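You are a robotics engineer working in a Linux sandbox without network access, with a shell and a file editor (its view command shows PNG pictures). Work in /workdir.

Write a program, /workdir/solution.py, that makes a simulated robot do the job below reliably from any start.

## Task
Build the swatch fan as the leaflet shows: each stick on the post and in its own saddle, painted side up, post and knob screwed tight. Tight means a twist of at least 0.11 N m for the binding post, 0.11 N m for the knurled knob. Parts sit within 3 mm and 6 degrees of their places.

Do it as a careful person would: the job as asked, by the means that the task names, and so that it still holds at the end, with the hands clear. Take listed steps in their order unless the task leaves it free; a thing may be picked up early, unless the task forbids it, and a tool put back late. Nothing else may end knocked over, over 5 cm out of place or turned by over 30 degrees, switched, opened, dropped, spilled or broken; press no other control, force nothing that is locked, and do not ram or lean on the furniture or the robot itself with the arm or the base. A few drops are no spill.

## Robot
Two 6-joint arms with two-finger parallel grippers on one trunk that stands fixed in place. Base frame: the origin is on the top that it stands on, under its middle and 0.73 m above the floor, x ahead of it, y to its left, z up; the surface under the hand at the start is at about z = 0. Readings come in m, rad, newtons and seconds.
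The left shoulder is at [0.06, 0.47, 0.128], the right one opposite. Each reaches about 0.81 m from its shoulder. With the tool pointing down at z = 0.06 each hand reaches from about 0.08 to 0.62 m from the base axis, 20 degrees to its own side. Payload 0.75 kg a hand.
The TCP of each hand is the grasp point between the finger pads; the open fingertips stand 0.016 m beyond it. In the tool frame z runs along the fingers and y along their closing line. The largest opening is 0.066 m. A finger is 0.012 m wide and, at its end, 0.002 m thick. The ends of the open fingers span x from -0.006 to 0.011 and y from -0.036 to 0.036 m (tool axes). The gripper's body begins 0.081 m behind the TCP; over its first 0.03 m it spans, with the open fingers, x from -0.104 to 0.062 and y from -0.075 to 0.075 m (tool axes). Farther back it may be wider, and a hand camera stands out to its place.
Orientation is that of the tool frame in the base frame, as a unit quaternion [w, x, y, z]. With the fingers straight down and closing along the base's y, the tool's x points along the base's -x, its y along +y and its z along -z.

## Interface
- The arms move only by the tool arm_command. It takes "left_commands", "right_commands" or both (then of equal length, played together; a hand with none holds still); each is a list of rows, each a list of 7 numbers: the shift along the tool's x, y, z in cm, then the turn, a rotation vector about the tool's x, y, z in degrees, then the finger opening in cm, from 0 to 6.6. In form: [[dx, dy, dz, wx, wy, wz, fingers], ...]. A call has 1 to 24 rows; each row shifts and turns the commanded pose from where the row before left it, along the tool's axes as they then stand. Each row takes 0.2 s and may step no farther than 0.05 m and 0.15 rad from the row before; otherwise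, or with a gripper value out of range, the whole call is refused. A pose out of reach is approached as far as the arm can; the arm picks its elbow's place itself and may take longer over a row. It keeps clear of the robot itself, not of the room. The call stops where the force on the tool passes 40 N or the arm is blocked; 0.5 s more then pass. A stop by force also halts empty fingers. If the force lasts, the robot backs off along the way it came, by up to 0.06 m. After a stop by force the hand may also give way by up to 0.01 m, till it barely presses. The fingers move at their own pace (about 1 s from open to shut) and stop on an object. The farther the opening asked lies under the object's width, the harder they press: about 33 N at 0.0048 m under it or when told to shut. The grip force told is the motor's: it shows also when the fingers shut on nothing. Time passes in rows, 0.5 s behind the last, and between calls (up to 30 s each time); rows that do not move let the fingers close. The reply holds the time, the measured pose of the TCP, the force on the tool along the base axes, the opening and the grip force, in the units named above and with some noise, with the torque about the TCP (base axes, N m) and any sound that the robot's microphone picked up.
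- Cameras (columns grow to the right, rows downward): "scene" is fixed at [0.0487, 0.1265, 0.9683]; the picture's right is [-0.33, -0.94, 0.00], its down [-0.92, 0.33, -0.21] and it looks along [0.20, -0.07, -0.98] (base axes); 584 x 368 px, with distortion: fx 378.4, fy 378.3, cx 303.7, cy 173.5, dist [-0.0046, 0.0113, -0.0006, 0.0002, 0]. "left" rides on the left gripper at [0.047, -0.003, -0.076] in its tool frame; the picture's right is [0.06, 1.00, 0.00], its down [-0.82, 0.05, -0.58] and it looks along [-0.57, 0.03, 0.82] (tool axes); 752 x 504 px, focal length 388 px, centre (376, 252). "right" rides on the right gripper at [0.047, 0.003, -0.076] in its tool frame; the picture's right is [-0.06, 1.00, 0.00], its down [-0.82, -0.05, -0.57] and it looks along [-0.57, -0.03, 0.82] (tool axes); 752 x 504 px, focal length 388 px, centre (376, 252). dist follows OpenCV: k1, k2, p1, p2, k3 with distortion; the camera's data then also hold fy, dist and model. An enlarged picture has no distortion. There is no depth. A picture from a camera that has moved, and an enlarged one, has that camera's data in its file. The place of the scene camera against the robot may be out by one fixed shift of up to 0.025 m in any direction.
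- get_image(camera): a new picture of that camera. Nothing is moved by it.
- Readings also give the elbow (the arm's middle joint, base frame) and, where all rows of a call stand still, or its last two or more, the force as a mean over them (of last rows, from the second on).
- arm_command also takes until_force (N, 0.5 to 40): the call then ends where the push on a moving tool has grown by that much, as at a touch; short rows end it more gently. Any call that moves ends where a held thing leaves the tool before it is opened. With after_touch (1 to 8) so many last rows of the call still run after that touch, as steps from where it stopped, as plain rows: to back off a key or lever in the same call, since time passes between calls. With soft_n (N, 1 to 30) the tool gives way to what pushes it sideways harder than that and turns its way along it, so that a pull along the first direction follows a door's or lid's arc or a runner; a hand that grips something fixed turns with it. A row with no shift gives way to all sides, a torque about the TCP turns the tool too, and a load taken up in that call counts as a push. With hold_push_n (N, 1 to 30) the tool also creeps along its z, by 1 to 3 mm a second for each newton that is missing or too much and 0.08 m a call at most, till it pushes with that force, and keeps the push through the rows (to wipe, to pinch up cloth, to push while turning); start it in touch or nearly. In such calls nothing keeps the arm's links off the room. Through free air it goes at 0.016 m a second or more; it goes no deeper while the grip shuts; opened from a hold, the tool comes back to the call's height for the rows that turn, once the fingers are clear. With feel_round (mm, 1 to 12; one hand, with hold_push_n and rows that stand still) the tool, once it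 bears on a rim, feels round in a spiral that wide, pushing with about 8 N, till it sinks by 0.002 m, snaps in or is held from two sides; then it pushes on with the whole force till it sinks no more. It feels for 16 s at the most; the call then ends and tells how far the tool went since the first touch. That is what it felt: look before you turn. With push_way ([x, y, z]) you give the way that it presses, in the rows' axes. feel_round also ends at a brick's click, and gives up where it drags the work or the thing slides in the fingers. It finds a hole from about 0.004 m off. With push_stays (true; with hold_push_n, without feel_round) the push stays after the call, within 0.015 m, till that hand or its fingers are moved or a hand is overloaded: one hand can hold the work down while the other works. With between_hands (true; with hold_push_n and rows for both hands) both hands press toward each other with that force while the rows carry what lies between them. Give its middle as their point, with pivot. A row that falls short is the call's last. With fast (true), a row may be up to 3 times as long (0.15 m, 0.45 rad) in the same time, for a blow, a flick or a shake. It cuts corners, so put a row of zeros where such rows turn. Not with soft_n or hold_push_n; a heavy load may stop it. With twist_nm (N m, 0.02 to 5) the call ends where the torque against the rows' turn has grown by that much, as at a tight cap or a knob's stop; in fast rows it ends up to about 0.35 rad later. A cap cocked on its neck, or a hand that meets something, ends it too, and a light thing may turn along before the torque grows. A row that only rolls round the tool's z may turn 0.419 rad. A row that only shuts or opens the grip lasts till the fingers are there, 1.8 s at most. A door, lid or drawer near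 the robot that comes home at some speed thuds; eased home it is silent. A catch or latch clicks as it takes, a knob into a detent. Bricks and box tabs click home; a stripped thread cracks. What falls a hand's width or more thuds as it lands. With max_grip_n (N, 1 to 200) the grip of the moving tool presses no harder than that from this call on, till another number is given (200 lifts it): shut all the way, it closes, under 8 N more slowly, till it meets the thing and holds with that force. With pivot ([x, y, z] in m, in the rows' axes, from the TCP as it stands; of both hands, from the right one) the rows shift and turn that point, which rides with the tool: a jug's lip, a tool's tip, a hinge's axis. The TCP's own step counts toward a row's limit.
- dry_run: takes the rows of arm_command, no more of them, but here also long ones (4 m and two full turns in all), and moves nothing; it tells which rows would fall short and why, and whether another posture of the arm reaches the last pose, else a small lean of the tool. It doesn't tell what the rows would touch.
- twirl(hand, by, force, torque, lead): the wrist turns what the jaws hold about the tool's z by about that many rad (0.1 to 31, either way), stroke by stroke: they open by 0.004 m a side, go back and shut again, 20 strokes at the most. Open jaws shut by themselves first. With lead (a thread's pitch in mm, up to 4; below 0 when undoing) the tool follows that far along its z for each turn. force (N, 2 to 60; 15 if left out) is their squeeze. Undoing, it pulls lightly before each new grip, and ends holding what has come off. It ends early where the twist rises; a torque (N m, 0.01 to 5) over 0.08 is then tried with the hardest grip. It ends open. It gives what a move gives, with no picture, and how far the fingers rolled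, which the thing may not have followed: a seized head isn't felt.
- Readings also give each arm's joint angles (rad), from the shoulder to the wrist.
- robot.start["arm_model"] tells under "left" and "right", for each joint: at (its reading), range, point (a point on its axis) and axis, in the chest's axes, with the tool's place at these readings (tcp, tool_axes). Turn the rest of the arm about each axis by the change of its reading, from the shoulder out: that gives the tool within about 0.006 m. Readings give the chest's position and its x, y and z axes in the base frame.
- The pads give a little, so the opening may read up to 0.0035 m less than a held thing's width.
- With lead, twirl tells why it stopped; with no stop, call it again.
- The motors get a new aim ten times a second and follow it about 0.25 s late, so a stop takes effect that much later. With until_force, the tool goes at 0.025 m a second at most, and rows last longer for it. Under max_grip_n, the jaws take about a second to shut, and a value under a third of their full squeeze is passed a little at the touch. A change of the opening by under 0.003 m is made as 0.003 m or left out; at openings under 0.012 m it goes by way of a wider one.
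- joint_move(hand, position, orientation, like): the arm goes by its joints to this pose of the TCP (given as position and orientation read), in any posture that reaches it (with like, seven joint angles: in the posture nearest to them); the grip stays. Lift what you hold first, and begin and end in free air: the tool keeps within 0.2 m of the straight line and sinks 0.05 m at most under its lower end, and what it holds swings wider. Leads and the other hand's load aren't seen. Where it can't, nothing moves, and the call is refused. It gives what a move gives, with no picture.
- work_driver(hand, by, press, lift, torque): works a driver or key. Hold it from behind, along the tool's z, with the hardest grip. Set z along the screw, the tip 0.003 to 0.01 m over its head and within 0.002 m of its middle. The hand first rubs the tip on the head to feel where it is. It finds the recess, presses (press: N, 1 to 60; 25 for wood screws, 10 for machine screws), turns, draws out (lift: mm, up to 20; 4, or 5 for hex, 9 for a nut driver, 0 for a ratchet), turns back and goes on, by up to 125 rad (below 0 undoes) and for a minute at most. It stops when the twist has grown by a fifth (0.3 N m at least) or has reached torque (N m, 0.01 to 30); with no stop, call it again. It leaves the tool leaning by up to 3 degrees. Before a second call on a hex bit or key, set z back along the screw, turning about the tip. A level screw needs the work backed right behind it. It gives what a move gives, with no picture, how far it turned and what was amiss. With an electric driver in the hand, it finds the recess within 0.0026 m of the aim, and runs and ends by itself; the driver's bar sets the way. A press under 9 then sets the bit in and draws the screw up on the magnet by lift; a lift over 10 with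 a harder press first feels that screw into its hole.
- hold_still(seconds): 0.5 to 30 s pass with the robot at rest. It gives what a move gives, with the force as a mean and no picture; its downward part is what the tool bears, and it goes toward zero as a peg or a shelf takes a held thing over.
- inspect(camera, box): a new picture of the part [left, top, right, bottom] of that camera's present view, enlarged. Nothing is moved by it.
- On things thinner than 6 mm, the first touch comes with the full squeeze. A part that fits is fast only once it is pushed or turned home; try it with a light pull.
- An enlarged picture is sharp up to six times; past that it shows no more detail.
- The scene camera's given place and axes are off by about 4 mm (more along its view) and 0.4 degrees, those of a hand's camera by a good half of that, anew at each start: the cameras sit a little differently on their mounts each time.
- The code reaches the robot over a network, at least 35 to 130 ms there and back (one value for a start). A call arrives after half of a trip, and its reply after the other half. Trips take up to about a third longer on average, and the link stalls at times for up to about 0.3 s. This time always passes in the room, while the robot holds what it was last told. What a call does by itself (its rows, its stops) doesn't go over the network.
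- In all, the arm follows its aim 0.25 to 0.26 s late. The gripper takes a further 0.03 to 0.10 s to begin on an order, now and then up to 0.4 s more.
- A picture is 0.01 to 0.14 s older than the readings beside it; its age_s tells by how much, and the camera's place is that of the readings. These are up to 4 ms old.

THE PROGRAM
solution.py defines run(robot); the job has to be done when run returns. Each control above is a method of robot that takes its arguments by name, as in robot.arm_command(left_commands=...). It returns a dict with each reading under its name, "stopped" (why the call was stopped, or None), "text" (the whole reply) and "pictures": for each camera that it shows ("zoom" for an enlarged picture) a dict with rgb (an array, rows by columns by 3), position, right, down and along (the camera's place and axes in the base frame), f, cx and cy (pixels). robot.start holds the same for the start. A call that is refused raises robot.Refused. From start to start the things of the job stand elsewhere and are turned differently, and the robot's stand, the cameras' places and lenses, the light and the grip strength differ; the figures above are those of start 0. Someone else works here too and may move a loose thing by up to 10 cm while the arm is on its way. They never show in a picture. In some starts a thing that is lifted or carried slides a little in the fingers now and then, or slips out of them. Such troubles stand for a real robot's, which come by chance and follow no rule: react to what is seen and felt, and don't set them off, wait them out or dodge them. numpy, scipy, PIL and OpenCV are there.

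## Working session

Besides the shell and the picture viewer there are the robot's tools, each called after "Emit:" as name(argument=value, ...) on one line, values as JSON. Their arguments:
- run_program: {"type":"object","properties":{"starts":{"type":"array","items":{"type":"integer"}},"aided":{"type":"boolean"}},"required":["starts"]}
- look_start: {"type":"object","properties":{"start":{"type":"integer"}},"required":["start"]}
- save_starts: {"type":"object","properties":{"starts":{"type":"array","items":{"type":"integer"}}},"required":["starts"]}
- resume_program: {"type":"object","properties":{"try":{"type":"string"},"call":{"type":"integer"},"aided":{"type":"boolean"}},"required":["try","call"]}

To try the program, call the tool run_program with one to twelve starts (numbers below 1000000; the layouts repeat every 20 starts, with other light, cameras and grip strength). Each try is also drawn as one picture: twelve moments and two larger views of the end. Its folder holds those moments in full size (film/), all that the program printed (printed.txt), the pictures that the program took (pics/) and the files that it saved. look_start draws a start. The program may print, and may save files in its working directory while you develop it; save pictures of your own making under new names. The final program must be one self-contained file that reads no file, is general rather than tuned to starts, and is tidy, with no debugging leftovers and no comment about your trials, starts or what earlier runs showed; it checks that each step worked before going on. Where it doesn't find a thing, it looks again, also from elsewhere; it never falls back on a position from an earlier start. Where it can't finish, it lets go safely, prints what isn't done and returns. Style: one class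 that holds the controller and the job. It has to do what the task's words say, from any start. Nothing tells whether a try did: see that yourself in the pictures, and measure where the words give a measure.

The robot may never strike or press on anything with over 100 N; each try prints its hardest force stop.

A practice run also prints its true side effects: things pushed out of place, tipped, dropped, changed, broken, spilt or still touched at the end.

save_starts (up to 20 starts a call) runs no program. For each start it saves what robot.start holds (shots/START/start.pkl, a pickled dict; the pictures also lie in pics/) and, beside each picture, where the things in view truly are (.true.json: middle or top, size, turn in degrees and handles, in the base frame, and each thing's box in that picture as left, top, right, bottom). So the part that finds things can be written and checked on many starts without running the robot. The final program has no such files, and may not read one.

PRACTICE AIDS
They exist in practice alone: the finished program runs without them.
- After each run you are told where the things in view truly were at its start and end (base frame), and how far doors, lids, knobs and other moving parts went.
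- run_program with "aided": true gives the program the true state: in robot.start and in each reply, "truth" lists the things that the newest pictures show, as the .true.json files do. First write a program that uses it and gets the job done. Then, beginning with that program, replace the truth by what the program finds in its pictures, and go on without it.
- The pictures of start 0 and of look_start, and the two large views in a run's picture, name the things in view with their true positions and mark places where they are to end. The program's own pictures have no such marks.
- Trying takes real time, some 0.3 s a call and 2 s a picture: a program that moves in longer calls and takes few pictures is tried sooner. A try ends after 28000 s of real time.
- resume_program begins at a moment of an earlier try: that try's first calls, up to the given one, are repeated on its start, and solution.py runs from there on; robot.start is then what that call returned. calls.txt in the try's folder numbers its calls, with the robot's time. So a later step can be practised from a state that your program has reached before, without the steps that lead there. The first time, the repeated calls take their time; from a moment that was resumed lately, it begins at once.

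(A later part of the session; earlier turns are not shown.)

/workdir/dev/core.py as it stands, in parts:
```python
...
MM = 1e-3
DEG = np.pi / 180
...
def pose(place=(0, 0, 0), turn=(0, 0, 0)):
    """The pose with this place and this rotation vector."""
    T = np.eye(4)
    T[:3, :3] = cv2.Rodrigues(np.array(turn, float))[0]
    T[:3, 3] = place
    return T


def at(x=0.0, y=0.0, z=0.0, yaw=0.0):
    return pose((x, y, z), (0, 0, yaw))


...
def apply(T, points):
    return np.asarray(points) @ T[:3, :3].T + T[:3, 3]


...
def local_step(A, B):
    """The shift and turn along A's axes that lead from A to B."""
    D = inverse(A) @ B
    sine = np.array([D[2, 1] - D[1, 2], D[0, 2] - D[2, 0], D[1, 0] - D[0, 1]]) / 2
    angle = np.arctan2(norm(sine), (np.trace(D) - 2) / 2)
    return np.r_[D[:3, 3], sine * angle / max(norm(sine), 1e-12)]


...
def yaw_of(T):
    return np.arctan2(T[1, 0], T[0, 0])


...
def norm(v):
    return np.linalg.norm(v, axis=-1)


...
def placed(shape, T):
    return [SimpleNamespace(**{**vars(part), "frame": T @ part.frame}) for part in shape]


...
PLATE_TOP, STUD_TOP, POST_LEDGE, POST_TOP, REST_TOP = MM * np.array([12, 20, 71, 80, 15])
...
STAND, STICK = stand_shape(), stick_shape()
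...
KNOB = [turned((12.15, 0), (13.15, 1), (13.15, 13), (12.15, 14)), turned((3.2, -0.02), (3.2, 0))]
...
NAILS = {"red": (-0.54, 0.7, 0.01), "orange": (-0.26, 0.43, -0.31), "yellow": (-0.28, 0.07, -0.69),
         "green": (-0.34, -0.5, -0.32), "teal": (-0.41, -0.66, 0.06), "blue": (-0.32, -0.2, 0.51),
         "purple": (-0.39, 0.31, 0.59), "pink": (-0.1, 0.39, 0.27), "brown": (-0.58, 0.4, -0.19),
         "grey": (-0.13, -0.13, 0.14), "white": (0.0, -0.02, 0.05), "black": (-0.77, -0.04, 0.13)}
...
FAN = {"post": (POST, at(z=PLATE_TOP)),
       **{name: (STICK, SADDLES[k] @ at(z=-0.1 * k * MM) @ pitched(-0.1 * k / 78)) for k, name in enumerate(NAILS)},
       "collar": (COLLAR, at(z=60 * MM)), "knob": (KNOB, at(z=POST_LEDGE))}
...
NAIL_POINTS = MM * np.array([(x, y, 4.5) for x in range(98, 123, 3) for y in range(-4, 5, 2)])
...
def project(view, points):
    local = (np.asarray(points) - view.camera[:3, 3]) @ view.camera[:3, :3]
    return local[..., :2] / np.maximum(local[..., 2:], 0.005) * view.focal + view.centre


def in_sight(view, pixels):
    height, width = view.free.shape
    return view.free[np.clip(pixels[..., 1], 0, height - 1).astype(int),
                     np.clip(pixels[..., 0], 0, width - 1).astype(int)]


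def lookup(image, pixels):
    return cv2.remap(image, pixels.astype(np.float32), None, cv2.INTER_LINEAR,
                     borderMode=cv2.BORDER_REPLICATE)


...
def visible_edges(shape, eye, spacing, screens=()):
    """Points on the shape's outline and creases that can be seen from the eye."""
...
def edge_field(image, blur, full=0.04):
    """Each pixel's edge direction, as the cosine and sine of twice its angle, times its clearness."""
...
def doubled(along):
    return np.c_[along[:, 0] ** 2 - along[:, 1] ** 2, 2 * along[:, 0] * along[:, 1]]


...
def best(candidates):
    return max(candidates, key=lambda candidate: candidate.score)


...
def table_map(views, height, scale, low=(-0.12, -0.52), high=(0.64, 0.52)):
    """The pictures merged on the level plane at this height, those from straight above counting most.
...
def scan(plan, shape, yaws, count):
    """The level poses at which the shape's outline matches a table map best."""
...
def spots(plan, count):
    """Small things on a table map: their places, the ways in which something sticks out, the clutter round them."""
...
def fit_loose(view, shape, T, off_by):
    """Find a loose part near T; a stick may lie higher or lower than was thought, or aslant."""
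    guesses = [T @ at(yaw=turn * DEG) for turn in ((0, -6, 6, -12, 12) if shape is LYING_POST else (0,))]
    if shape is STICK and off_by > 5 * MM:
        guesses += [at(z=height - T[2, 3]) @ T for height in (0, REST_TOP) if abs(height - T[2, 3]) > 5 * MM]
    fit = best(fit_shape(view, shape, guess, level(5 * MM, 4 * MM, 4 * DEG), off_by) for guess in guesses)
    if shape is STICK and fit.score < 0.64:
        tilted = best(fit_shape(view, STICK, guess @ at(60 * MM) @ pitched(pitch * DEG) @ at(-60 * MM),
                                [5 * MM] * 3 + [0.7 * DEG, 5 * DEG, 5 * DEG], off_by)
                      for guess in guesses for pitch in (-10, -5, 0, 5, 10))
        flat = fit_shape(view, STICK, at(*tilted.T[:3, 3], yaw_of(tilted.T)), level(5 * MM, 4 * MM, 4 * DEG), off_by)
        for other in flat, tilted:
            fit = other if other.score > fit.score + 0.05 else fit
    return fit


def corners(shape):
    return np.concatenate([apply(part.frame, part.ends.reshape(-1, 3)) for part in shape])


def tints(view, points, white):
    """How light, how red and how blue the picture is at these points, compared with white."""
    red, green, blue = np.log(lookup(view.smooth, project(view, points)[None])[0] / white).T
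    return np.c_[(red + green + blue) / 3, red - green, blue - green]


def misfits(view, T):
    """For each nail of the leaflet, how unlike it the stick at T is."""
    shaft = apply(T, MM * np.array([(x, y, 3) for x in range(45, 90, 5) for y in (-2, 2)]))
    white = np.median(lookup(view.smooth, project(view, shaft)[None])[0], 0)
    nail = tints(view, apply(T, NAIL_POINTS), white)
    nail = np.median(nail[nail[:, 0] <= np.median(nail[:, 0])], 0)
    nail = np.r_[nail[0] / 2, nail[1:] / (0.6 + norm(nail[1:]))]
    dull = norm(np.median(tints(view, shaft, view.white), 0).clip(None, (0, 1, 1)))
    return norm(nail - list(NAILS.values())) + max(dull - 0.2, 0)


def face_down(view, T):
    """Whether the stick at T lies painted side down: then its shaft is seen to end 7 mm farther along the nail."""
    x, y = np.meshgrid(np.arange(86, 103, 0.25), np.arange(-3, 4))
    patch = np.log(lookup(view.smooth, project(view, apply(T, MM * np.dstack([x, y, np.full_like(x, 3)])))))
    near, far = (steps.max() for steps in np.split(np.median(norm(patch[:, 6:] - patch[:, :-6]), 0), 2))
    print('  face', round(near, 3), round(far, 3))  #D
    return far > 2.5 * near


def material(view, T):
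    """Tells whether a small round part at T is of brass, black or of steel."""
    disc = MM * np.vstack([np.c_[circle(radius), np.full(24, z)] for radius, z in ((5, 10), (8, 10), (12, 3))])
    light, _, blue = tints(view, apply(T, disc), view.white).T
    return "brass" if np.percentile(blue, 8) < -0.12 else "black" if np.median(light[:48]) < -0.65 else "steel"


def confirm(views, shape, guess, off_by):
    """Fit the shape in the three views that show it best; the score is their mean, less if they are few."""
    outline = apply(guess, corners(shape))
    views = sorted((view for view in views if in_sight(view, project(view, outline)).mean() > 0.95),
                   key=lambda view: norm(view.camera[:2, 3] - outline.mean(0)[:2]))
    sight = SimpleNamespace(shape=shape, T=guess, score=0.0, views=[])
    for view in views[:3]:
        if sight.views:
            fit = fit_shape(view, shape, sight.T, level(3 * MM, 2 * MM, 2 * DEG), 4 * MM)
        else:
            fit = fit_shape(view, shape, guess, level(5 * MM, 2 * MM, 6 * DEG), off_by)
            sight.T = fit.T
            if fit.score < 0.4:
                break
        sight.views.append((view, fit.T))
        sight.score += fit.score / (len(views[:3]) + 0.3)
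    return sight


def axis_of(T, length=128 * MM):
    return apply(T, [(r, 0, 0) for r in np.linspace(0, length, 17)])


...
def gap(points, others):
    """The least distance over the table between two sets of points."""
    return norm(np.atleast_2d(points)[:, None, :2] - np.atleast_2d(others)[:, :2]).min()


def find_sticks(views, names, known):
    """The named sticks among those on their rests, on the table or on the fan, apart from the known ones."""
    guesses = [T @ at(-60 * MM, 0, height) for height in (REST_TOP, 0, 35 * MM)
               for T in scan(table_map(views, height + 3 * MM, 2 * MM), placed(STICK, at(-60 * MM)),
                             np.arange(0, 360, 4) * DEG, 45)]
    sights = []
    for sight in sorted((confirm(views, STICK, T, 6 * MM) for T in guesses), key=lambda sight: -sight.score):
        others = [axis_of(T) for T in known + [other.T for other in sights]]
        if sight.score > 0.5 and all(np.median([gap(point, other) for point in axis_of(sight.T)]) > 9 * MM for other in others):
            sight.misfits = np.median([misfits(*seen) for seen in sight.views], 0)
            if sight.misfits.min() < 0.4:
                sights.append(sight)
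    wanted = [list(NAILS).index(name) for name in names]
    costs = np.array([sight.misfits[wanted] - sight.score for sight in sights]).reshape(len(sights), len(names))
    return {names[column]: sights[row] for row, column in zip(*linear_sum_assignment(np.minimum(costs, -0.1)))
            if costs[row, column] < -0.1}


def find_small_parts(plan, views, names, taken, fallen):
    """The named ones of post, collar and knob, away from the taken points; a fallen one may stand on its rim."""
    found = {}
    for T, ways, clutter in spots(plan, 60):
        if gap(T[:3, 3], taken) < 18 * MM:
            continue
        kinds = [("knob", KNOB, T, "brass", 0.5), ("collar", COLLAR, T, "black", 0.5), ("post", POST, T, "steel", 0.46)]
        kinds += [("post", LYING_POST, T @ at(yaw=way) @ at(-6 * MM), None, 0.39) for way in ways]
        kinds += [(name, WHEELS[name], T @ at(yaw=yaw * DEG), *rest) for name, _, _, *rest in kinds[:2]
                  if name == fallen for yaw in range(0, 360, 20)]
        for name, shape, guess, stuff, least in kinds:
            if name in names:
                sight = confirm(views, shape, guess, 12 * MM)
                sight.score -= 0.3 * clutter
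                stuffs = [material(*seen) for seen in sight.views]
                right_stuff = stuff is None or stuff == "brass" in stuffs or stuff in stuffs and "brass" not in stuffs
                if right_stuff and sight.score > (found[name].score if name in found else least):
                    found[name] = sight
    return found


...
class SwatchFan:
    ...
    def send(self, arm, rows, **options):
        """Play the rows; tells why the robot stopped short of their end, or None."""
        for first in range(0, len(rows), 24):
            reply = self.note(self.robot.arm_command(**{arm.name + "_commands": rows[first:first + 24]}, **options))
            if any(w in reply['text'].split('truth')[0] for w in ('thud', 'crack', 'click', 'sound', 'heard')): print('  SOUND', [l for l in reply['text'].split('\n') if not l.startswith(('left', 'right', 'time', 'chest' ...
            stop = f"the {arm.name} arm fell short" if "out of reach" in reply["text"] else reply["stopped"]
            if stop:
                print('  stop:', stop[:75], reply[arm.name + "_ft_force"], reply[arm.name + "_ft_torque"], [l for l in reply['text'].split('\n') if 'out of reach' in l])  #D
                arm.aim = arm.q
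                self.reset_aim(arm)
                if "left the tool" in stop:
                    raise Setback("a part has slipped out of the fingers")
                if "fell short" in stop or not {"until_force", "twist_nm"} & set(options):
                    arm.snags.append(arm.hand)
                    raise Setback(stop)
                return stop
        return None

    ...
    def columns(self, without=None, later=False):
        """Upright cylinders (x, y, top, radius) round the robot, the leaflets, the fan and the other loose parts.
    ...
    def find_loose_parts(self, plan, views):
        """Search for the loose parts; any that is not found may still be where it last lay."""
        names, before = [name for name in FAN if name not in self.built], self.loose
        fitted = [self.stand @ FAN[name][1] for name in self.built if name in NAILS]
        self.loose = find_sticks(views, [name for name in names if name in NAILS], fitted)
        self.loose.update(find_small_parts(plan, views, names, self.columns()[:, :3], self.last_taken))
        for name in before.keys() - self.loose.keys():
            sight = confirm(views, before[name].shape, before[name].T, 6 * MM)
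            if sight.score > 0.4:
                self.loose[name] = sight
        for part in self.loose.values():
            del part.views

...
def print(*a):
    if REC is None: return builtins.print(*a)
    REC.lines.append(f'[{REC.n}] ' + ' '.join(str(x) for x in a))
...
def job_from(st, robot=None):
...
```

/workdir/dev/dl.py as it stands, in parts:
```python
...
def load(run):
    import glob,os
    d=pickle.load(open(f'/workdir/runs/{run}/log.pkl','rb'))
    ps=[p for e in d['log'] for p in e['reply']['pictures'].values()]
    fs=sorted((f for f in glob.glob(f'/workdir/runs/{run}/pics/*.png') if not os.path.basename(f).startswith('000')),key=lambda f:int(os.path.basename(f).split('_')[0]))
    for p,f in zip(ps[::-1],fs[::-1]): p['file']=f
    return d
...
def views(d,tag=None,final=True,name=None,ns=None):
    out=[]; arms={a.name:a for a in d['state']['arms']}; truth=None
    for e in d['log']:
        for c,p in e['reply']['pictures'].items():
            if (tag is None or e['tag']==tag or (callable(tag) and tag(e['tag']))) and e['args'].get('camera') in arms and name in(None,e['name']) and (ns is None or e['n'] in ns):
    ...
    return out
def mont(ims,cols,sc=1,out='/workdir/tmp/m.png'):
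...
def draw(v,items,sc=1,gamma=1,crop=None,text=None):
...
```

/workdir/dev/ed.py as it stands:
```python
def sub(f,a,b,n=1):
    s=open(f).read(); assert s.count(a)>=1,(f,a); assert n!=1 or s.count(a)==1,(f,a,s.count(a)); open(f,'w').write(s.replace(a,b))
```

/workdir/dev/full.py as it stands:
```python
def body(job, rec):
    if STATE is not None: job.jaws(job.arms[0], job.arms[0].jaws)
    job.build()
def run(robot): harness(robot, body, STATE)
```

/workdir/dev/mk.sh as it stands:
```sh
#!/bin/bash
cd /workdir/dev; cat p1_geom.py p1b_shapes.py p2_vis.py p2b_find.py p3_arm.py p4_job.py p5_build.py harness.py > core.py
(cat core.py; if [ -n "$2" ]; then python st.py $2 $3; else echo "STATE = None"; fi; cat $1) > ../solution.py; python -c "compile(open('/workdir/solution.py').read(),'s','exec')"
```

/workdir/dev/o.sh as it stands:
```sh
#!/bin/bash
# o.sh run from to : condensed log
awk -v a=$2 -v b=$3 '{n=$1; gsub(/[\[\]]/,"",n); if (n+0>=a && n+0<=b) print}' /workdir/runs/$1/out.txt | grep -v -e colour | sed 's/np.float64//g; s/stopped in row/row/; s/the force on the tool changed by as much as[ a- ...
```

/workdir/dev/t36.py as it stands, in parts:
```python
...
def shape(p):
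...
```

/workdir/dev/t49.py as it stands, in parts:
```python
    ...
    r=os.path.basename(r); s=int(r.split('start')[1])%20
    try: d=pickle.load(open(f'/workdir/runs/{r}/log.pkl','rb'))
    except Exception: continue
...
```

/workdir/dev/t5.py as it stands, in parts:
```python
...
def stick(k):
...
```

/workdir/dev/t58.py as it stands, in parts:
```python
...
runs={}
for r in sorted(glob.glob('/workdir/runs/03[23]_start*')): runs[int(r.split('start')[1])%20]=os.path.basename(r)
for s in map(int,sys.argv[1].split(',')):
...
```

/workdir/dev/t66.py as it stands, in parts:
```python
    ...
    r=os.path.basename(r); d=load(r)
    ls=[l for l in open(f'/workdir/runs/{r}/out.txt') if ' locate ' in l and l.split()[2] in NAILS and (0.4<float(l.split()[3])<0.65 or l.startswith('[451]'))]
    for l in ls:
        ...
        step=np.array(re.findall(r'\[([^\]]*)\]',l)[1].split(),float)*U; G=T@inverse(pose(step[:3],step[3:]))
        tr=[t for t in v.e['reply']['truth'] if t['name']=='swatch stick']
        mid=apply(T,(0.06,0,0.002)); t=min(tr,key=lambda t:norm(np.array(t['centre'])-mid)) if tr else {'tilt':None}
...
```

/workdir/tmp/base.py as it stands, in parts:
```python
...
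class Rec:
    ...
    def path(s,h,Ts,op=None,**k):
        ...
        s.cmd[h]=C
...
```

View /workdir/tmp/m.png

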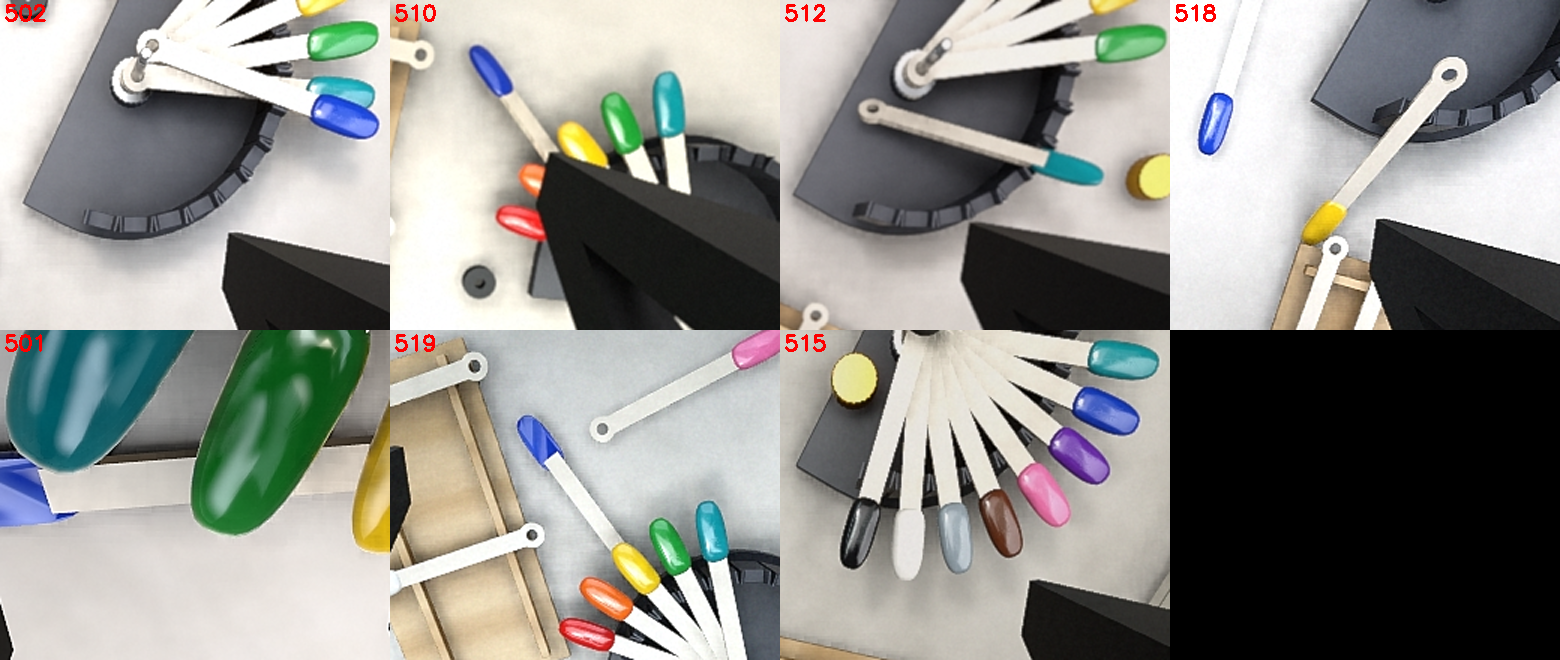

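```bash
cd /workdir/dev; cat > t68.py <<'E'
# dataset of surveys after drops: (run, call of the stock line, wanted name)
from dl import *
import glob,os,re
cases=[]
for r in sorted(glob.glob('/workdir/runs/03[23]_start*')+glob.glob('/workdir/runs/04[025]_start*')):
    r=os.path.basename(r); L=open(f'/workdir/runs/{r}/out.txt').read().split('\n')
    try: d=pickle.load(open(f'/workdir/runs/{r}/log.pkl','rb'))
    except Exception: continue
    for k,l in enumerate(L):
        if 'Setback: drop' in l or 'slipped out of the fingers' in l:
            n=int(l[1:l.index(']')]); name=d['log'][n-1]['tag']
            nxt=[x for x in L[k:] if ' stock ' in x]
            if not nxt or name not in NAILS: continue
            m=int(nxt[0][1:nxt[0].index(']')]); idx=list(NAILS).index(name)
            tr={}
            for e in d['log'][n:m]:
                for t in e['reply'].get('truth',[]) or []:
                    if t['name']=='swatch stick': tr[tuple(np.round(t['centre'],3))]=t
            odd=[(np.round(np.array(t['centre'])*1e3).astype(int).tolist(),round(t['yaw']),t['tilt']) for t in tr.values() if 4<t['tilt']<176]
            found=re.search(f"'{name}': (\[[^\]]*\])",nxt[0])
            cases.append((r,n,m,name))
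            if odd or not found: builtins.print(r,n,m,name,found and found.group(1),odd)
builtins.print(len(cases)); pickle.dump(cases,open('drops.pkl','wb'))
d=pickle.load(open('/workdir/runs/045_start518/log.pkl','rb'))
builtins.print([t for t in d['log'][500]['reply']['truth'] if t['name']=='swatch stick'][:1] or [t for t in d['start']['truth']][:1])
E
python t68.py 2>/dev/null; ./o.sh 045_start505 380 402 160;  ./o.sh 045_start505 455 478 160; ./o.sh 045_start501 650 662 160
```

```text
040_start204 412 450 yellow [239.0, -179.0, 15.0, -103, 0.63] [([223, -233, 20], -102, 15)]
040_start211 499 538 yellow [343.0, -37.0, -1.0, -90, 0.56] [([339, -99, 12], -93, 171)]
042_start402 451 502 red [171.0, -184.0, 15.0, -56, 0.65] [([214, -229, 19], -68, 13), ([213, -229, 19], -66, 12), ([212, -230, 19], -63, 10), ([211, -231, 19], -60, 10), ([210, -231, 19], -56, 9), ([210, -232, 19], -55, 9)]
042_start402 689 740 teal [118.0, -165.0, 14.0, -93, 0.6] [([121, -227, 19], -92, 9)]
045_start502 408 458 green None [([223, 28, 34], 34, 12)]
045_start502 746 796 blue None [([255, -12, 44], 8, 7)]
045_start505 329 379 orange [223.0, -4.0, 35.0, 77, 0.58] [([235, 56, 30], 76, 25)]
045_start508 970 1021 purple [238.0, -95.0, 15.0, -78, 0.66] [([254, -151, 17], -78, 168)]
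045_start508 1270 1320 brown [197.0, -57.0, 0.0, -55, 0.65] [([234, -106, 14], -56, 14)]
045_start510 551 599 blue None [([326, 70, 23], 39, 38)]
045_start512 399 450 teal None [([290, -52, 37], 8, 138)]
045_start513 557 606 blue [340.0, 80.0, 16.0, 72, 0.6] [([361, 137, 19], 72, 9)]
045_start515 558 605 teal [107.0, -126.0, 0.0, -75, 0.65] [([112, -188, 15], -76, 11)]
045_start517 518 569 yellow [372.0, -104.0, 15.0, -117, 0.67] [([347, -153, 19], -116, 5)]
045_start518 287 336 red [303.0, -34.0, 14.0, -39, 0.54] [([345, -71, 15], -44, 15)]
045_start518 456 506 yellow None [([255, -40, 42], -94, 37)]
66
[{'name': 'swatch stick', 'centre': [0.257, 0.126, 0.027], 'size': [0.136, 0.017, 0.005], 'yaw': 74.0, 'tilt': 0, 'foot_top_z': [0.024, 0.03]}]
[385] locate orange 0.61 177 [ 2.44 1.74 0.54 0.01 9.62 -0.07] [0.48 0.24 1.05] z 35.5
[385] face 1.452 0.93
[385] plan orange ('right', (32.3), 'lean', 0, 'place', array([196., -39., 45.]), 64, 'from', 77)
[391] locate orange 0.64 201 [ 4.54 -1.76 -21.15 -0.07 -9.62 0.79] [0.38 0.21 1.45] z 13.8
[393] locate orange 0.53 297 [ 3.57 0.03 2.96 0. -0. -0.05] [0.52 0.22 0.91] z 16.8
[400] stop: row 2 (right hand): the force on the tool passed its limit at 41 [1.6, 2.7, 2.5] [-0.13, 0.11, -0.01] []
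[401] Setback: row 2 (right hand): the force on the tool passed its limit at 41 N (the readings are from after the stop); the commanded pose is now the measured
[459] locate orange 0.6 175 [ 1.63 2.08 0.56 0. 9.07 -0.19] [0.43 0.24 1. ] z 35.2
[459] face 1.543 0.926
[459] plan orange ('left', (29.2), 'lean', 0, 'place', array([196., -39., 45.]), 64, 'from', 77)
[465] locate orange 0.61 211 [ 4.12 -1.93 -17.06 -0.02 -9.07 0.44] [0.38 0.2 1.03] z 17.7
[467] locate orange 0.52 302 [ 3.8 0. 0.17 -0. 0.01 0.25] [0.56 0.21 1.01] z 17.9
[476] stop: row 2 (left hand): the force on the tool passed its limit at 40 [0.2, -1.0, 3.1] [0.0, 0.19, -0.06] []
[477] Setback: row 2 (left hand): the force on the tool passed its limit at 40 N (the readings are from after the stop); the commanded pose is now the measured 
[650] stock {'black': [301.0, -216.0, 15.0, -90, 0.68], 'brown': [196.0, -217.0, 15.0, -89, 0.68], 'purple': [265.0, -216.0, 15.0, -91, 0.68], 'white': [189.0, 
[650] plan blue ('left', (38.6), 'lean', 0, 'place', array([300., 77., 1.]), -30, 'from', -30)
[656] locate blue 0.6 276 [-1.46 0.58 0.28 0. -0. -0.02] [0.56 0.22 1.05] z 1.0
[656] face 0.025 1.503
[656] plan blue ('left', (39.1), 'lean', 0, 'place', array([300., 78., 1.]), -30, 'from', -30)
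[661] locate blue 0.62 207 [-1.38 -0.04 1.03 -0. -0.01 -0.02] [0.7 0.22 1.02] z 2.0
[661] face 0.027 1.641
[661] turn left 1 [ -inf -3.69 3. 14.59 1.09 3.14 3.54 5.41]
[661] plan blue False
[661] plan blue False
[661] plan blue False
[661] plan blue False
[661] Setback: the blue is out of reach
```

```bash
cd /workdir/dev; cat > t69.py <<'E'
from dl import *
import core
core.print=lambda *a:None
C=[('045_start502',408,458,'green',(223,28,34,34)),('045_start502',746,796,'blue',(255,-12,44,8)),('045_start505',329,379,'orange',(235,56,30,76)),('045_start510',551,599,'blue',(326,70,23,39)),('045_start512',399,450,'teal',(290,-52,37,8)),('045_start518',456,506,'yellow',(255,-40,42,-94))]
if __name__=='__main__':
  ims=[]
  for r,n,m,name,t in C:
    d=load(r); vs=views(d,ns=range(n,m+1)); G=at(*np.array(t[:3])*MM,t[3]*DEG)
    builtins.print(r,name,len(vs))
    for h in (0,15,35,55):
        tm=table_map(vs,(h+3)*MM,2*MM)
        gs=scan(tm,placed(STICK,at(-60*MM)),np.arange(0,360,4)*DEG,90)
        near=[(k,(local_step(G,at(z=G[2,3])@T)/U)[[0,1,5]].round().tolist()) for k,T in enumerate(gs) if abs(local_step(G,at(z=G[2,3])@T)[1])<0.015 and abs(local_step(G,at(z=G[2,3])@T)[0])<0.04 and abs(np.sin(yaw_of(T)-yaw_of(G)))<0.3]
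        builtins.print('   ',h,near)
    vs.sort(key=lambda v:norm(v.camera[:2,3]-G[:2,3])); k=0
    for v in vs:
        if in_sight(v,project(v,apply(G,[(-.06,0,0),(0,0,0),(.06,0,0)]))).all() and k<3:
            u,w=project(v,G[:3,3]).astype(int); u=np.clip(u,95,657); w=np.clip(w,95,409); k+=1
            ims.append(cv2.resize(v.rgb[w-95:w+95,u-95:u+95],None,fx=1.4,fy=1.4,interpolation=cv2.INTER_CUBIC))
  mont(ims,6,1)
E
python t69.py
```

```text
045_start502 green 20
    0 []
    15 []
    35 [(5, [-0.0, 5.0, -6.0])]
    55 []
045_start502 blue 20
    0 []
    15 []
    35 [(1, [-7.0, -1.0, 12.0])]
    55 []
045_start505 orange 20
    0 [(20, [-9.0, -5.0, 0.0])]
    15 [(10, [-6.0, -2.0, 0.0]), (12, [-39.0, 14.0, 0.0])]
    35 [(0, [-2.0, -1.0, 0.0]), (2, [-20.0, -2.0, 0.0])]
    55 [(0, [-8.0, -1.0, 0.0]), (3, [-28.0, 15.0, 4.0])]
045_start510 blue 19
    0 [(6, [2.0, -7.0, 9.0])]
    15 [(12, [0.0, 0.0, 9.0])]
    35 [(13, [3.0, 7.0, 9.0])]
    55 []
045_start512 teal 20
    0 [(39, [-15.0, 10.0, -172.0])]
    15 [(19, [-3.0, 6.0, 4.0])]
    35 [(3, [-4.0, 3.0, 4.0])]
    55 [(0, [-6.0, -3.0, 4.0])]
045_start518 yellow 20
    0 []
    15 [(50, [-8.0, 6.0, -6.0]), (79, [-26.0, 5.0, 178.0])]
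    35 [(20, [16.0, 2.0, -2.0]), (22, [-0.0, 3.0, -2.0])]
    55 [(23, [6.0, 1.0, -2.0]), (24, [20.0, 0.0, -2.0])]
```

View /workdir/tmp/m.png

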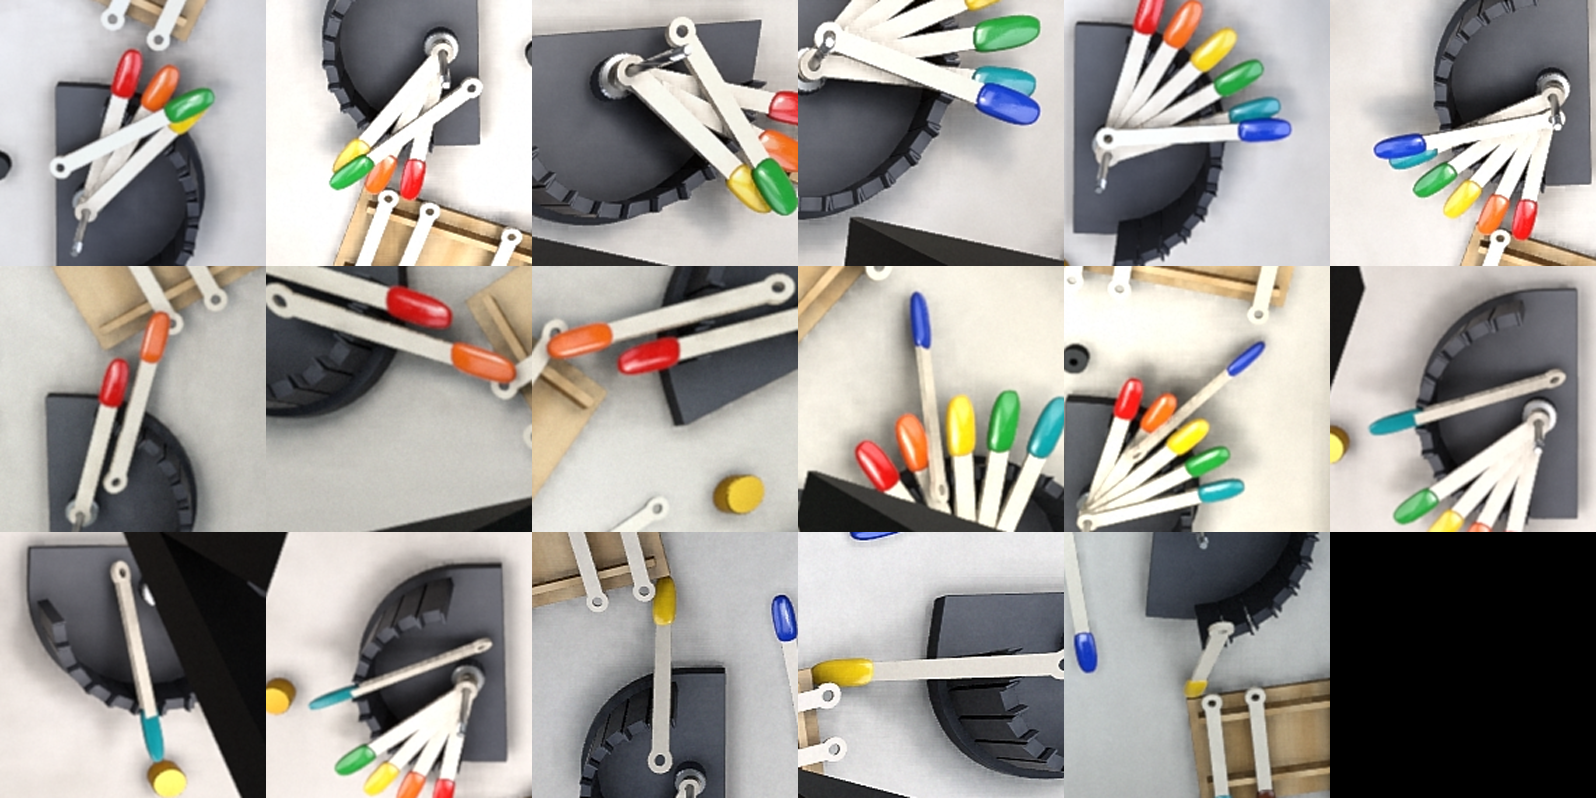

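```bash
cd /workdir/dev; cp p2b_find.py p2b_v6.py; cp p5_build.py p5_v6.py; cp p1b_shapes.py p1b_v6.py; python - <<'E'
from ed import sub
sub('p2_vis.py','''    return np.c_[along[:, 0] ** 2 - along[:, 1] ** 2, 2 * along[:, 0] * along[:, 1]]''','''    x, y = along[..., 0], along[..., 1]
    return np.stack([x * x - y * y, 2 * x * y], -1) / (x * x + y * y + 1e-12)[..., None]''')
s=open('p2b_find.py').read()
a=s.index('def tints('); b=s.index('def face_down(')
s=s[:a]+'''def tints(view, points, white):
    """How light, how red and how blue the picture is at these points, compared with white."""
    red, green, blue = np.moveaxis(np.log(lookup(view.smooth, project(view, points)) / white), -1, 0)
    return np.stack([(red + green + blue) / 3, red - green, blue - green], -1)


def nail_tint(tint):
    """A tint on the scale of the leaflet's list."""
    return np.concatenate([tint[..., :1] / 2, tint[..., 1:] / (0.6 + norm(tint[..., 1:])[..., None])], -1)


def misfits(view, T):
    """For each nail of the leaflet, how unlike it the stick at T is."""
    shaft = apply(T, MM * np.array([(x, y, 3) for x in range(45, 90, 5) for y in (-2, 2)]))
    nail = tints(view, apply(T, NAIL_POINTS), np.median(lookup(view.smooth, project(view, shaft)), 0))
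    nail = nail_tint(np.median(nail[nail[:, 0] <= np.median(nail[:, 0])], 0))
    dull = norm(np.median(tints(view, shaft, view.white), 0).clip(None, (0, 1, 1)))
    return norm(nail - list(NAILS.values())) + max(dull - 0.2, 0)


'''+s[b:]
a=s.index('def confirm('); b=s.index('    sight = SimpleNamespace(shape=shape, T=guess')
s=s[:a]+'''def best_views(views, outline):
    """The views that show all of this outline, those from straight above it first."""
    return sorted((view for view in views if in_sight(view, project(view, outline)).mean() > 0.95),
                  key=lambda view: norm(view.camera[:2, 3] - outline.mean(0)[:2]))


def confirm(views, shape, guess, off_by):
    """Fit the shape in the three views that show it best; the score is their mean, less if they are few."""
    views = best_views(views, apply(guess, corners(shape)))
'''+s[b:]
a=s.index('def find_sticks('); b=s.index('def find_small_parts(')
s=s[:a]+'''def leaning_stick(views, name, guess):
    """The pose near the guess, tilted or not, at which several views at once best show the named stick."""
    views, chance = best_views(views, axis_of(guess))[:5], np.random.default_rng(0)
    for view in views:
        view.edges = getattr(view, "edges", None) if hasattr(view, "edges") else edge_field(view.smooth, 1.3)
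    points, ways = visible_edges(STICK, np.array([0, 0, 50.0]), 6 * MM)
    points = np.stack([points, points + MM * ways]) - (64 * MM, 0, 0)
    nail = NAIL_POINTS[::4] - (64 * MM, 0, 0)
    spread = np.r_[MM * np.array([9, 5, 14]), DEG * np.array([4, 22, 28])]
    tries = np.r_[apply(guess, (64 * MM, 0, 0)), yaw_of(guess), 0, 0][None]
    for share in 0.66 ** np.arange(8):
        tries = tries[chance.integers(len(tries), size=600)] + chance.normal(size=(600, 6)) * spread * share
        axes, likeness = Rotation.from_euler("ZYX", tries[:, 3:]).as_matrix().transpose(0, 2, 1), np.zeros(len(tries))
        for view in views:
            pixels, ahead = project(view, points[:, None] @ axes + tries[:, None, :3])
            likeness += np.maximum((lookup(view.edges, pixels) * doubled(ahead - pixels)).sum(2), 0).mean(1)
            unlike = norm(nail_tint(tints(view, nail @ axes + tries[:, None, :3], view.white)) - NAILS[name])
            likeness += 0.5 * np.exp(-(unlike / 0.4) ** 2).mean(1)
        tries = tries[np.argsort(-likeness)[:12]]
    return pose(tries[0, :3], Rotation.from_euler("ZYX", tries[0, 3:]).as_rotvec()) @ at(-64 * MM)


def apart_from(T, others):
    """Whether the stick at T is none of these others."""
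    return all(np.median([gap(point, axis_of(other)) for point in axis_of(T)]) > 9 * MM for other in others)


def find_sticks(views, names, known, fallen):
    """The named sticks on their rests, the table or the fan, apart from the known ones; a fallen one may lean."""
    guesses = [T @ at(-60 * MM, 0, height) for height in (REST_TOP, 35 * MM, 0)
               for T in scan(table_map(views, height + 3 * MM, 2 * MM), placed(STICK, at(-60 * MM)),
                             np.arange(0, 360, 4) * DEG, 45)]
    sights = []
    for sight in sorted((confirm(views, STICK, T, 6 * MM) for T in guesses), key=lambda sight: -sight.score):
        if sight.score > 0.5 and apart_from(sight.T, known + [other.T for other in sights]):
            sight.misfits = np.median([misfits(*seen) for seen in sight.views], 0)
            if sight.misfits.min() < 0.4:
                sights.append(sight)
    wanted = [list(NAILS).index(name) for name in names]
    costs = np.array([sight.misfits[wanted] - sight.score for sight in sights]).reshape(len(sights), len(names))
    found = {names[column]: sights[row] for row, column in zip(*linear_sum_assignment(np.minimum(costs, -0.1)))
             if costs[row, column] < -0.1}
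    if fallen in names and (fallen not in found or found[fallen].score < 0.66):
        for guess in guesses[:90]:
            sight = confirm(views, STICK, leaning_stick(views, fallen, guess), 4 * MM)
            if sight.score > 0.3: print('   lean', fallen, round(sight.score, 2), apply(sight.T, (0.06, 0, 0.002)) * 1e3, Rotation.from_matrix(sight.T[:3, :3]).as_euler('ZYX', True).round(), round(np.median([misfits(*seen)[list(NAILS).index(fallen)] for seen in sight.views]), 2))  #D
    return found


'''+s[b:]
open('p2b_find.py','w').write(s)
sub('p2_vis.py','''    return cv2.remap(image, pixels.astype(np.float32), None, cv2.INTER_LINEAR,
                     borderMode=cv2.BORDER_REPLICATE)''','''    grid = pixels.reshape(-1, *pixels.shape[-2:]).astype(np.float32)
    values = cv2.remap(image, grid, None, cv2.INTER_LINEAR, borderMode=cv2.BORDER_REPLICATE)
    return values.reshape(pixels.shape[:-1] + image.shape[2:])''')
sub('p5_build.py','[name for name in names if name in NAILS], fitted)','[name for name in names if name in NAILS], fitted, self.last_taken)')
E
./mk.sh full.py; cat > t70.py <<'E'
from dl import *
import core
from t69 import C
for r,n,m,name,t in C:
    out=[]; core.print=lambda *a:out.append(a)
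    d=load(r); vs=views(d,ns=range(n,m+1)); t0=time.time()
    job=job_from(pickle.loads([s for k,(c,s) in d['marks'].items() if c==n][0]))
    find_sticks(vs,[x for x in NAILS if x not in job.built],[job.stand@FAN[x][1] for x in job.built if x in NAILS],name)
    builtins.print(r,name,t,round(time.time()-t0))
    for a in sorted(out,key=lambda a:a[-1]*0.7-a[2])[:5]: builtins.print('   ',*a[2:])
E
python t70.py
```

```text
045_start502 green (223, 28, 34, 34) 24
    0.55 [219.42  28.64  34.5 ] [ 33.  -6. -20.] 0.14
    0.67 [ 115.5  -274.42   18.37] [-92.   0.   9.] 0.43
    0.67 [ 115.65 -274.43   17.44] [-92.   1.  10.] 0.43
    0.51 [230.94  11.45  35.3 ] [48. -3. -3.] 0.22
    0.52 [230.7   11.33  34.88] [48. -3. -7.] 0.26
045_start502 blue (255, -12, 44, 8) 23
    0.62 [258.69 150.36  18.36] [69. -2. -9.] 0.42
    0.68 [ 221.9  -277.92   17.96] [-92.  -2.   7.] 0.54
    0.67 [ 221.88 -277.9    18.22] [-92.  -2.   7.] 0.54
    0.58 [258.46 150.52  19.32] [69. -2. 18.] 0.42
    0.68 [ 257.9  -276.44   17.22] [-91.  -1.   0.] 0.65
045_start505 orange (235, 56, 30, 76) 22
    0.63 [236.88  54.25  31.17] [77.  6. 13.] 0.06
    0.63 [236.96  54.43  32.28] [77.  5.  7.] 0.07
    0.69 [ 213.27 -254.17   18.63] [-71.   3.   6.] 0.37
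    0.68 [ 213.17 -253.9    18.73] [-72.   1.  12.] 0.38
    0.65 [ 346.77 -209.87   18.43] [-71.  -0.   6.] 0.45
045_start510 blue (326, 70, 23, 39) 22
    0.44 [326.97  65.49   7.21] [50. -7. 63.] 0.05
    0.41 [327.49  68.38   7.94] [46.  2. 65.] 0.06
    0.67 [ 303.37 -249.84   18.4 ] [-92.  -2. -11.] 0.53
    0.67 [ 303.31 -250.06   18.44] [-92.  -1. -14.] 0.53
    0.61 [376.04 207.92  18.82] [82. -2.  1.] 0.45
045_start512 teal (290, -52, 37, 8) 23
    0.62 [285.42 -50.17  38.15] [  8. -17. -33.] 0.04
    0.6 [290.91  -0.61  38.39] [33.  1.  4.] 0.46
    0.59 [291.36  -0.04  36.09] [33. -0. -4.] 0.46
    0.48 [287.82 -54.39  37.31] [  9. -17. -59.] 0.33
    0.66 [245.33 171.48  20.91] [104.  -1.  11.] 0.67
045_start518 yellow (255, -40, 42, -94) 25
    0.6 [257.94 -39.88  43.55] [-93.  37.   2.] 0.09
    0.57 [257.99 -39.25  42.88] [-93.  37.  14.] 0.08
    0.44 [ 261.86 -129.45    5.93] [101. -10.  -3.] 0.26
    0.62 [275.53 121.43  31.99] [ 62.  -1. -16.] 0.6
    0.67 [139.05 269.9   20.18] [84.  1.  6.] 0.68
```

```bash
cd /workdir/dev; cat > t71.py <<'E'
from dl import *
import core
from t69 import C
ims=[]
for r,n,m,name,t in C[1],C[3]:
    d=load(r); vs=views(d,ns=range(n,m+1)); G=at(*np.array(t[:3])*MM,t[3]*DEG)@at(-.06)
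    for dz,dy in ((0,0),(-10,0),(0,10),(-10,-10)):
        T=leaning_stick(vs,name,at(z=dz*MM)@G@at(.06,0,0,dy*DEG)@at(-.06)); s=confirm(vs,STICK,T,4*MM)
        builtins.print(r,apply(T,(.06,0,.002))*1e3,Rotation.from_matrix(T[:3,:3]).as_euler('ZYX',True).round(),round(s.score,2),len(s.views))
        if dz==0 and dy==0: ims+=[draw(v,[(STICK,T)],2,1,crop=(310,310)) for v in best_views(vs,axis_of(G))[:5]]
mont(ims,5,1)
E
python t71.py
```

```text
045_start502 [251.3  -12.72  45.22] [  7.  -3. -12.] 0.56 3
045_start502 [250.07 -15.91  42.29] [ 10.  -5. -59.] 0.0 0
045_start502 [253.96 -19.13  40.04] [ 16.  -8. -68.] 0.0 0
045_start502 [251.58 -12.11  45.06] [ 8. -3. -9.] 0.58 3
045_start510 [324.25  76.53  21.33] [32. 24. 59.] 0.41 3
045_start510 [322.99  70.2   14.15] [47. -1. 65.] 0.41 2
045_start510 [329.62  63.76  -3.05] [ 56. -18.  61.] 0.39 3
045_start510 [325.62  73.24  22.4 ] [40. 17. 23.] 0.46 3
```

View /workdir/tmp/m.png

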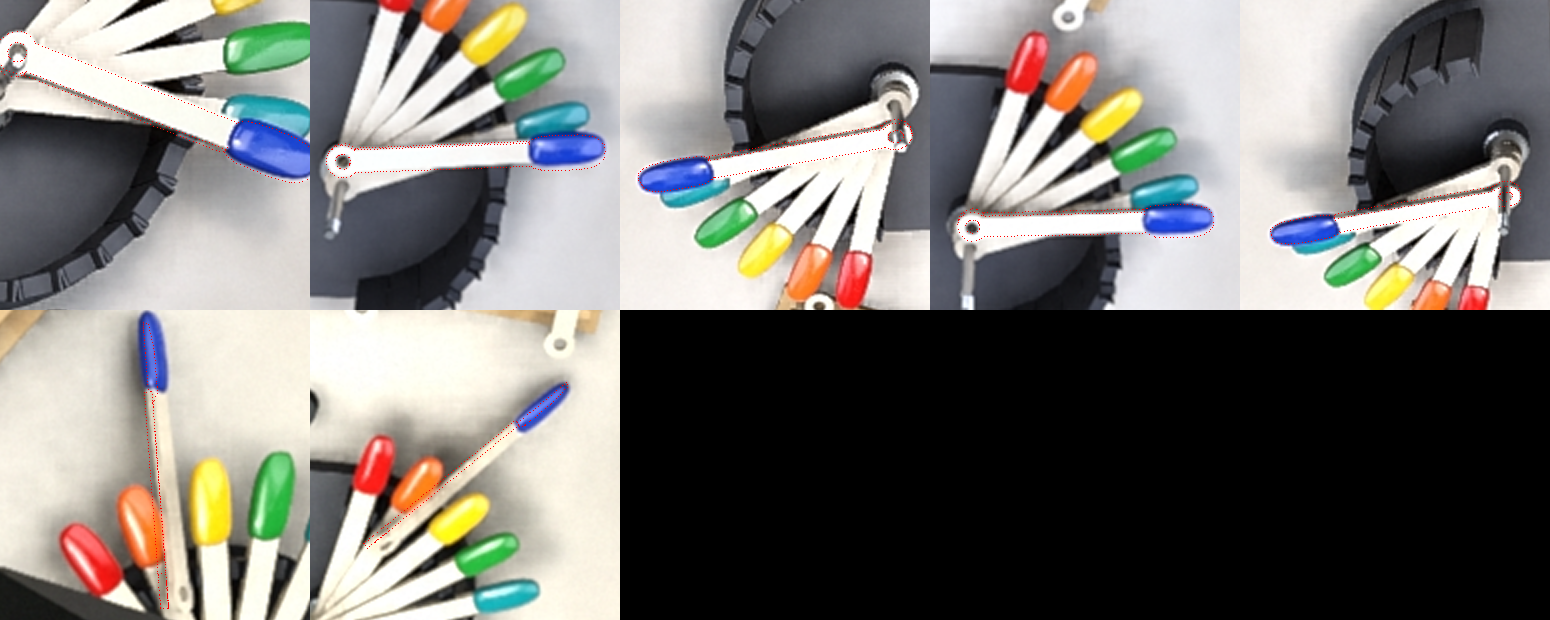

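```bash
cd /workdir/dev; python - <<'E'
s=open('p2b_find.py').read()
a=s.index('def leaning_stick('); b=s.index('def apart_from(')
s=s[:a]+'''def lean_into_place(views, name, guess, chance):
    """The pose near the guess, tilted or not, at which several views at once best show the named stick."""
    views, middle = best_views(views, axis_of(guess)[4:])[:5], np.array([64 * MM, 0, 0])
    points, ways = visible_edges(STICK, np.array([0, 0, 50.0]), 6 * MM)
    points, nail = np.stack([points, points + MM * ways])[:, None] - middle, NAIL_POINTS[::4] - middle
    spread = np.r_[MM * np.array([9, 6, 12]), DEG * np.array([7, 20, 20])]
    tries = np.r_[apply(guess, middle), Rotation.from_matrix(guess[:3, :3]).as_euler("ZYX")][None]
    for share in 0.66 ** np.arange(8):
        tries = tries[chance.integers(len(tries), size=600)] + chance.normal(size=(600, 6)) * spread * share
        places, axes = tries[:, None, :3], Rotation.from_euler("ZYX", tries[:, 3:]).inv().as_matrix()
        likeness = -0.12 * len(views) * tries[:, 5] ** 2
        for view in views:
            pixels, ahead = project(view, points @ axes + places)
            likeness += np.maximum((lookup(view.edges, pixels) * doubled(ahead - pixels)).sum(2), 0).mean(1)
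            unlike = norm(nail_tint(tints(view, nail @ axes + places, view.white)) - NAILS[name])
            likeness += 0.5 * np.exp(-(unlike / 0.4) ** 2).mean(1)
        tries = tries[np.argsort(-likeness)[:16]]
    return pose(tries[0, :3], Rotation.from_euler("ZYX", tries[0, 3:]).as_rotvec()) @ pose(-middle)


def find_fallen_stick(views, name, guesses, known):
    """Search from each guess, and then again and again from the best finds, for a stick that may lean on something."""
    chance, sights = np.random.default_rng(0), []
    for view in views:
        view.edges = edge_field(view.smooth, 1.3) * view.free[..., None]
    for _ in range(3):
        for guess in guesses:
            sight = confirm(views, STICK, lean_into_place(views, name, guess, chance), 4 * MM)
            if sight.score > 0.3 and apart_from(sight.T, known):
                sight.misfit = np.median([misfits(*seen)[list(NAILS).index(name)] for seen in sight.views])
                sights += [sight] * bool(sight.misfit < 0.3)
        sights.sort(key=lambda sight: sight.misfit / 2 - sight.score)
        guesses = [sight.T for sight in sights[:4]] * 6
    for sight in sights[:4]: print('   lean', name, round(sight.score, 2), apply(sight.T, (0.06, 0, 0.002)) * 1e3, Rotation.from_matrix(sight.T[:3, :3]).as_euler('ZYX', True).round(), round(sight.misfit, 2))  #D
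    return sights[:1]


'''+s[b:]
a=s.index('    if fallen in names and (fallen not in found'); b=s.index('def find_small_parts(')
s=s[:a]+'''    if fallen in names and (fallen not in found or found[fallen].score < 0.66):
        level_find = [found.pop(fallen)] if fallen in found else []
        finds = level_find + find_fallen_stick(views, fallen, guesses[:90], known + [sight.T for sight in found.values()])
        if finds and best(finds).score > 0.42:
            found[fallen] = best(finds)
    return found


'''+s[b:]
open('p2b_find.py','w').write(s)
E
./mk.sh full.py; cat > t70.py <<'E'
from dl import *
import core
from t69 import C
for r,n,m,name,t in C:
    out=[]; core.print=lambda *a:out.append(a)
    d=load(r); vs=views(d,ns=range(n,m+1)); t0=time.time()
    job=job_from(pickle.loads([s for k,(c,s) in d['marks'].items() if c==n][0]))
    f=find_sticks(vs,[x for x in NAILS if x not in job.built],[job.stand@FAN[x][1] for x in job.built if x in NAILS],name)
    builtins.print(r,name,t,round(time.time()-t0),name in f and round(f[name].score,2))
    for a in out[:3]: builtins.print('   ',*a[2:])
E
python t70.py
```

```text
045_start502 green (223, 28, 34, 34) 30 0.62
    0.62 [219.56  28.55  34.1 ] [33. -5. -9.] 0.14
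    0.62 [219.53  28.46  33.95] [33. -5. -9.] 0.14
    0.62 [219.46  28.5   34.14] [ 33.  -6. -10.] 0.14
045_start502 blue (255, -12, 44, 8) 23 False
045_start505 orange (235, 56, 30, 76) 28 0.64
    0.64 [236.64  52.8   29.21] [77.  6. 10.] 0.07
    0.63 [236.67  52.88  29.19] [77.  6.  9.] 0.07
    0.63 [236.65  52.87  30.08] [77.  5.  9.] 0.07
045_start510 blue (326, 70, 23, 39) 28 0.46
    0.46 [325.61  74.67  23.4 ] [39. 17. 22.] 0.04
    0.46 [325.69  74.49  23.08] [39. 17. 22.] 0.05
    0.46 [325.66  74.69  23.34] [39. 17. 20.] 0.04
045_start512 teal (290, -52, 37, 8) 30 0.56
    0.56 [285.33 -49.72  37.38] [  8. -18. -26.] 0.04
    0.56 [285.27 -49.7   37.47] [  8. -18. -26.] 0.04
    0.55 [285.35 -49.7   37.38] [  8. -18. -26.] 0.04
045_start518 yellow (255, -40, 42, -94) 34 0.59
    0.59 [258.11 -38.76  41.77] [-93.  38.   1.] 0.06
    0.6 [258.1  -38.82  42.  ] [-93.  37.   1.] 0.09
    0.59 [258.14 -38.36  41.59] [-93.  37.  -3.] 0.08
```

```bash
cd /workdir/dev; python - <<'E'
from ed import sub
sub('p2b_find.py','likeness += 0.5 * np.exp(-(unlike / 0.4) ** 2).mean(1)','likeness += (0.4 + 1.5 * share) * np.exp(-(unlike / 0.4) ** 2).mean(1)')
sub('p2b_find.py','[5 * MM] * 3 + [0.7 * DEG, 5 * DEG, 5 * DEG], off_by)','[5 * MM] * 3 + [0.7 * DEG + abs(T[2, 1]) / 2, 5 * DEG, 5 * DEG], off_by)')
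E
./mk.sh full.py; python t70.py | grep start; cat > t72.py <<'E'
from dl import *
import core
core.print=lambda *a:None
d=load('045_start515'); vs=views(d,ns=range(1257,1307)); job=job_from(pickle.loads(d['marks']['knob_fail1'][1]))
plan=table_map(vs,11*MM,2*MM)
for k,(T,ways,cl) in enumerate(spots(plan,60)):
    if norm(T[:2,3]-(.174,-.014))<0.02:
        builtins.print(k,T[:2,3],cl,gap(T[:3,3],job.columns()[:,:3]))
        for z in 0,0.012:
            s=confirm(vs,KNOB,at(z=z)@T,12*MM); builtins.print(z,s.score,s.T[:3,3]*1e3,[material(*x) for x in s.views])
E
python t72.py
```

```text
045_start502 green (223, 28, 34, 34) 28 0.62
045_start502 blue (255, -12, 44, 8) 22 False
045_start505 orange (235, 56, 30, 76) 29 0.63
045_start510 blue (326, 70, 23, 39) 28 0.46
045_start512 teal (290, -52, 37, 8) 29 0.61
045_start518 yellow (255, -40, 42, -94) 33 0.6
11 [ 0.18 -0.01] 0.34165373 0.023609203082476337
0 0.5366325977289015 [182.46  -6.71   0.35] ['brass', 'brass', 'brass']
0.012 0.6022535449722408 [182.41  -9.23  11.76] ['brass', 'brass', 'brass']
```

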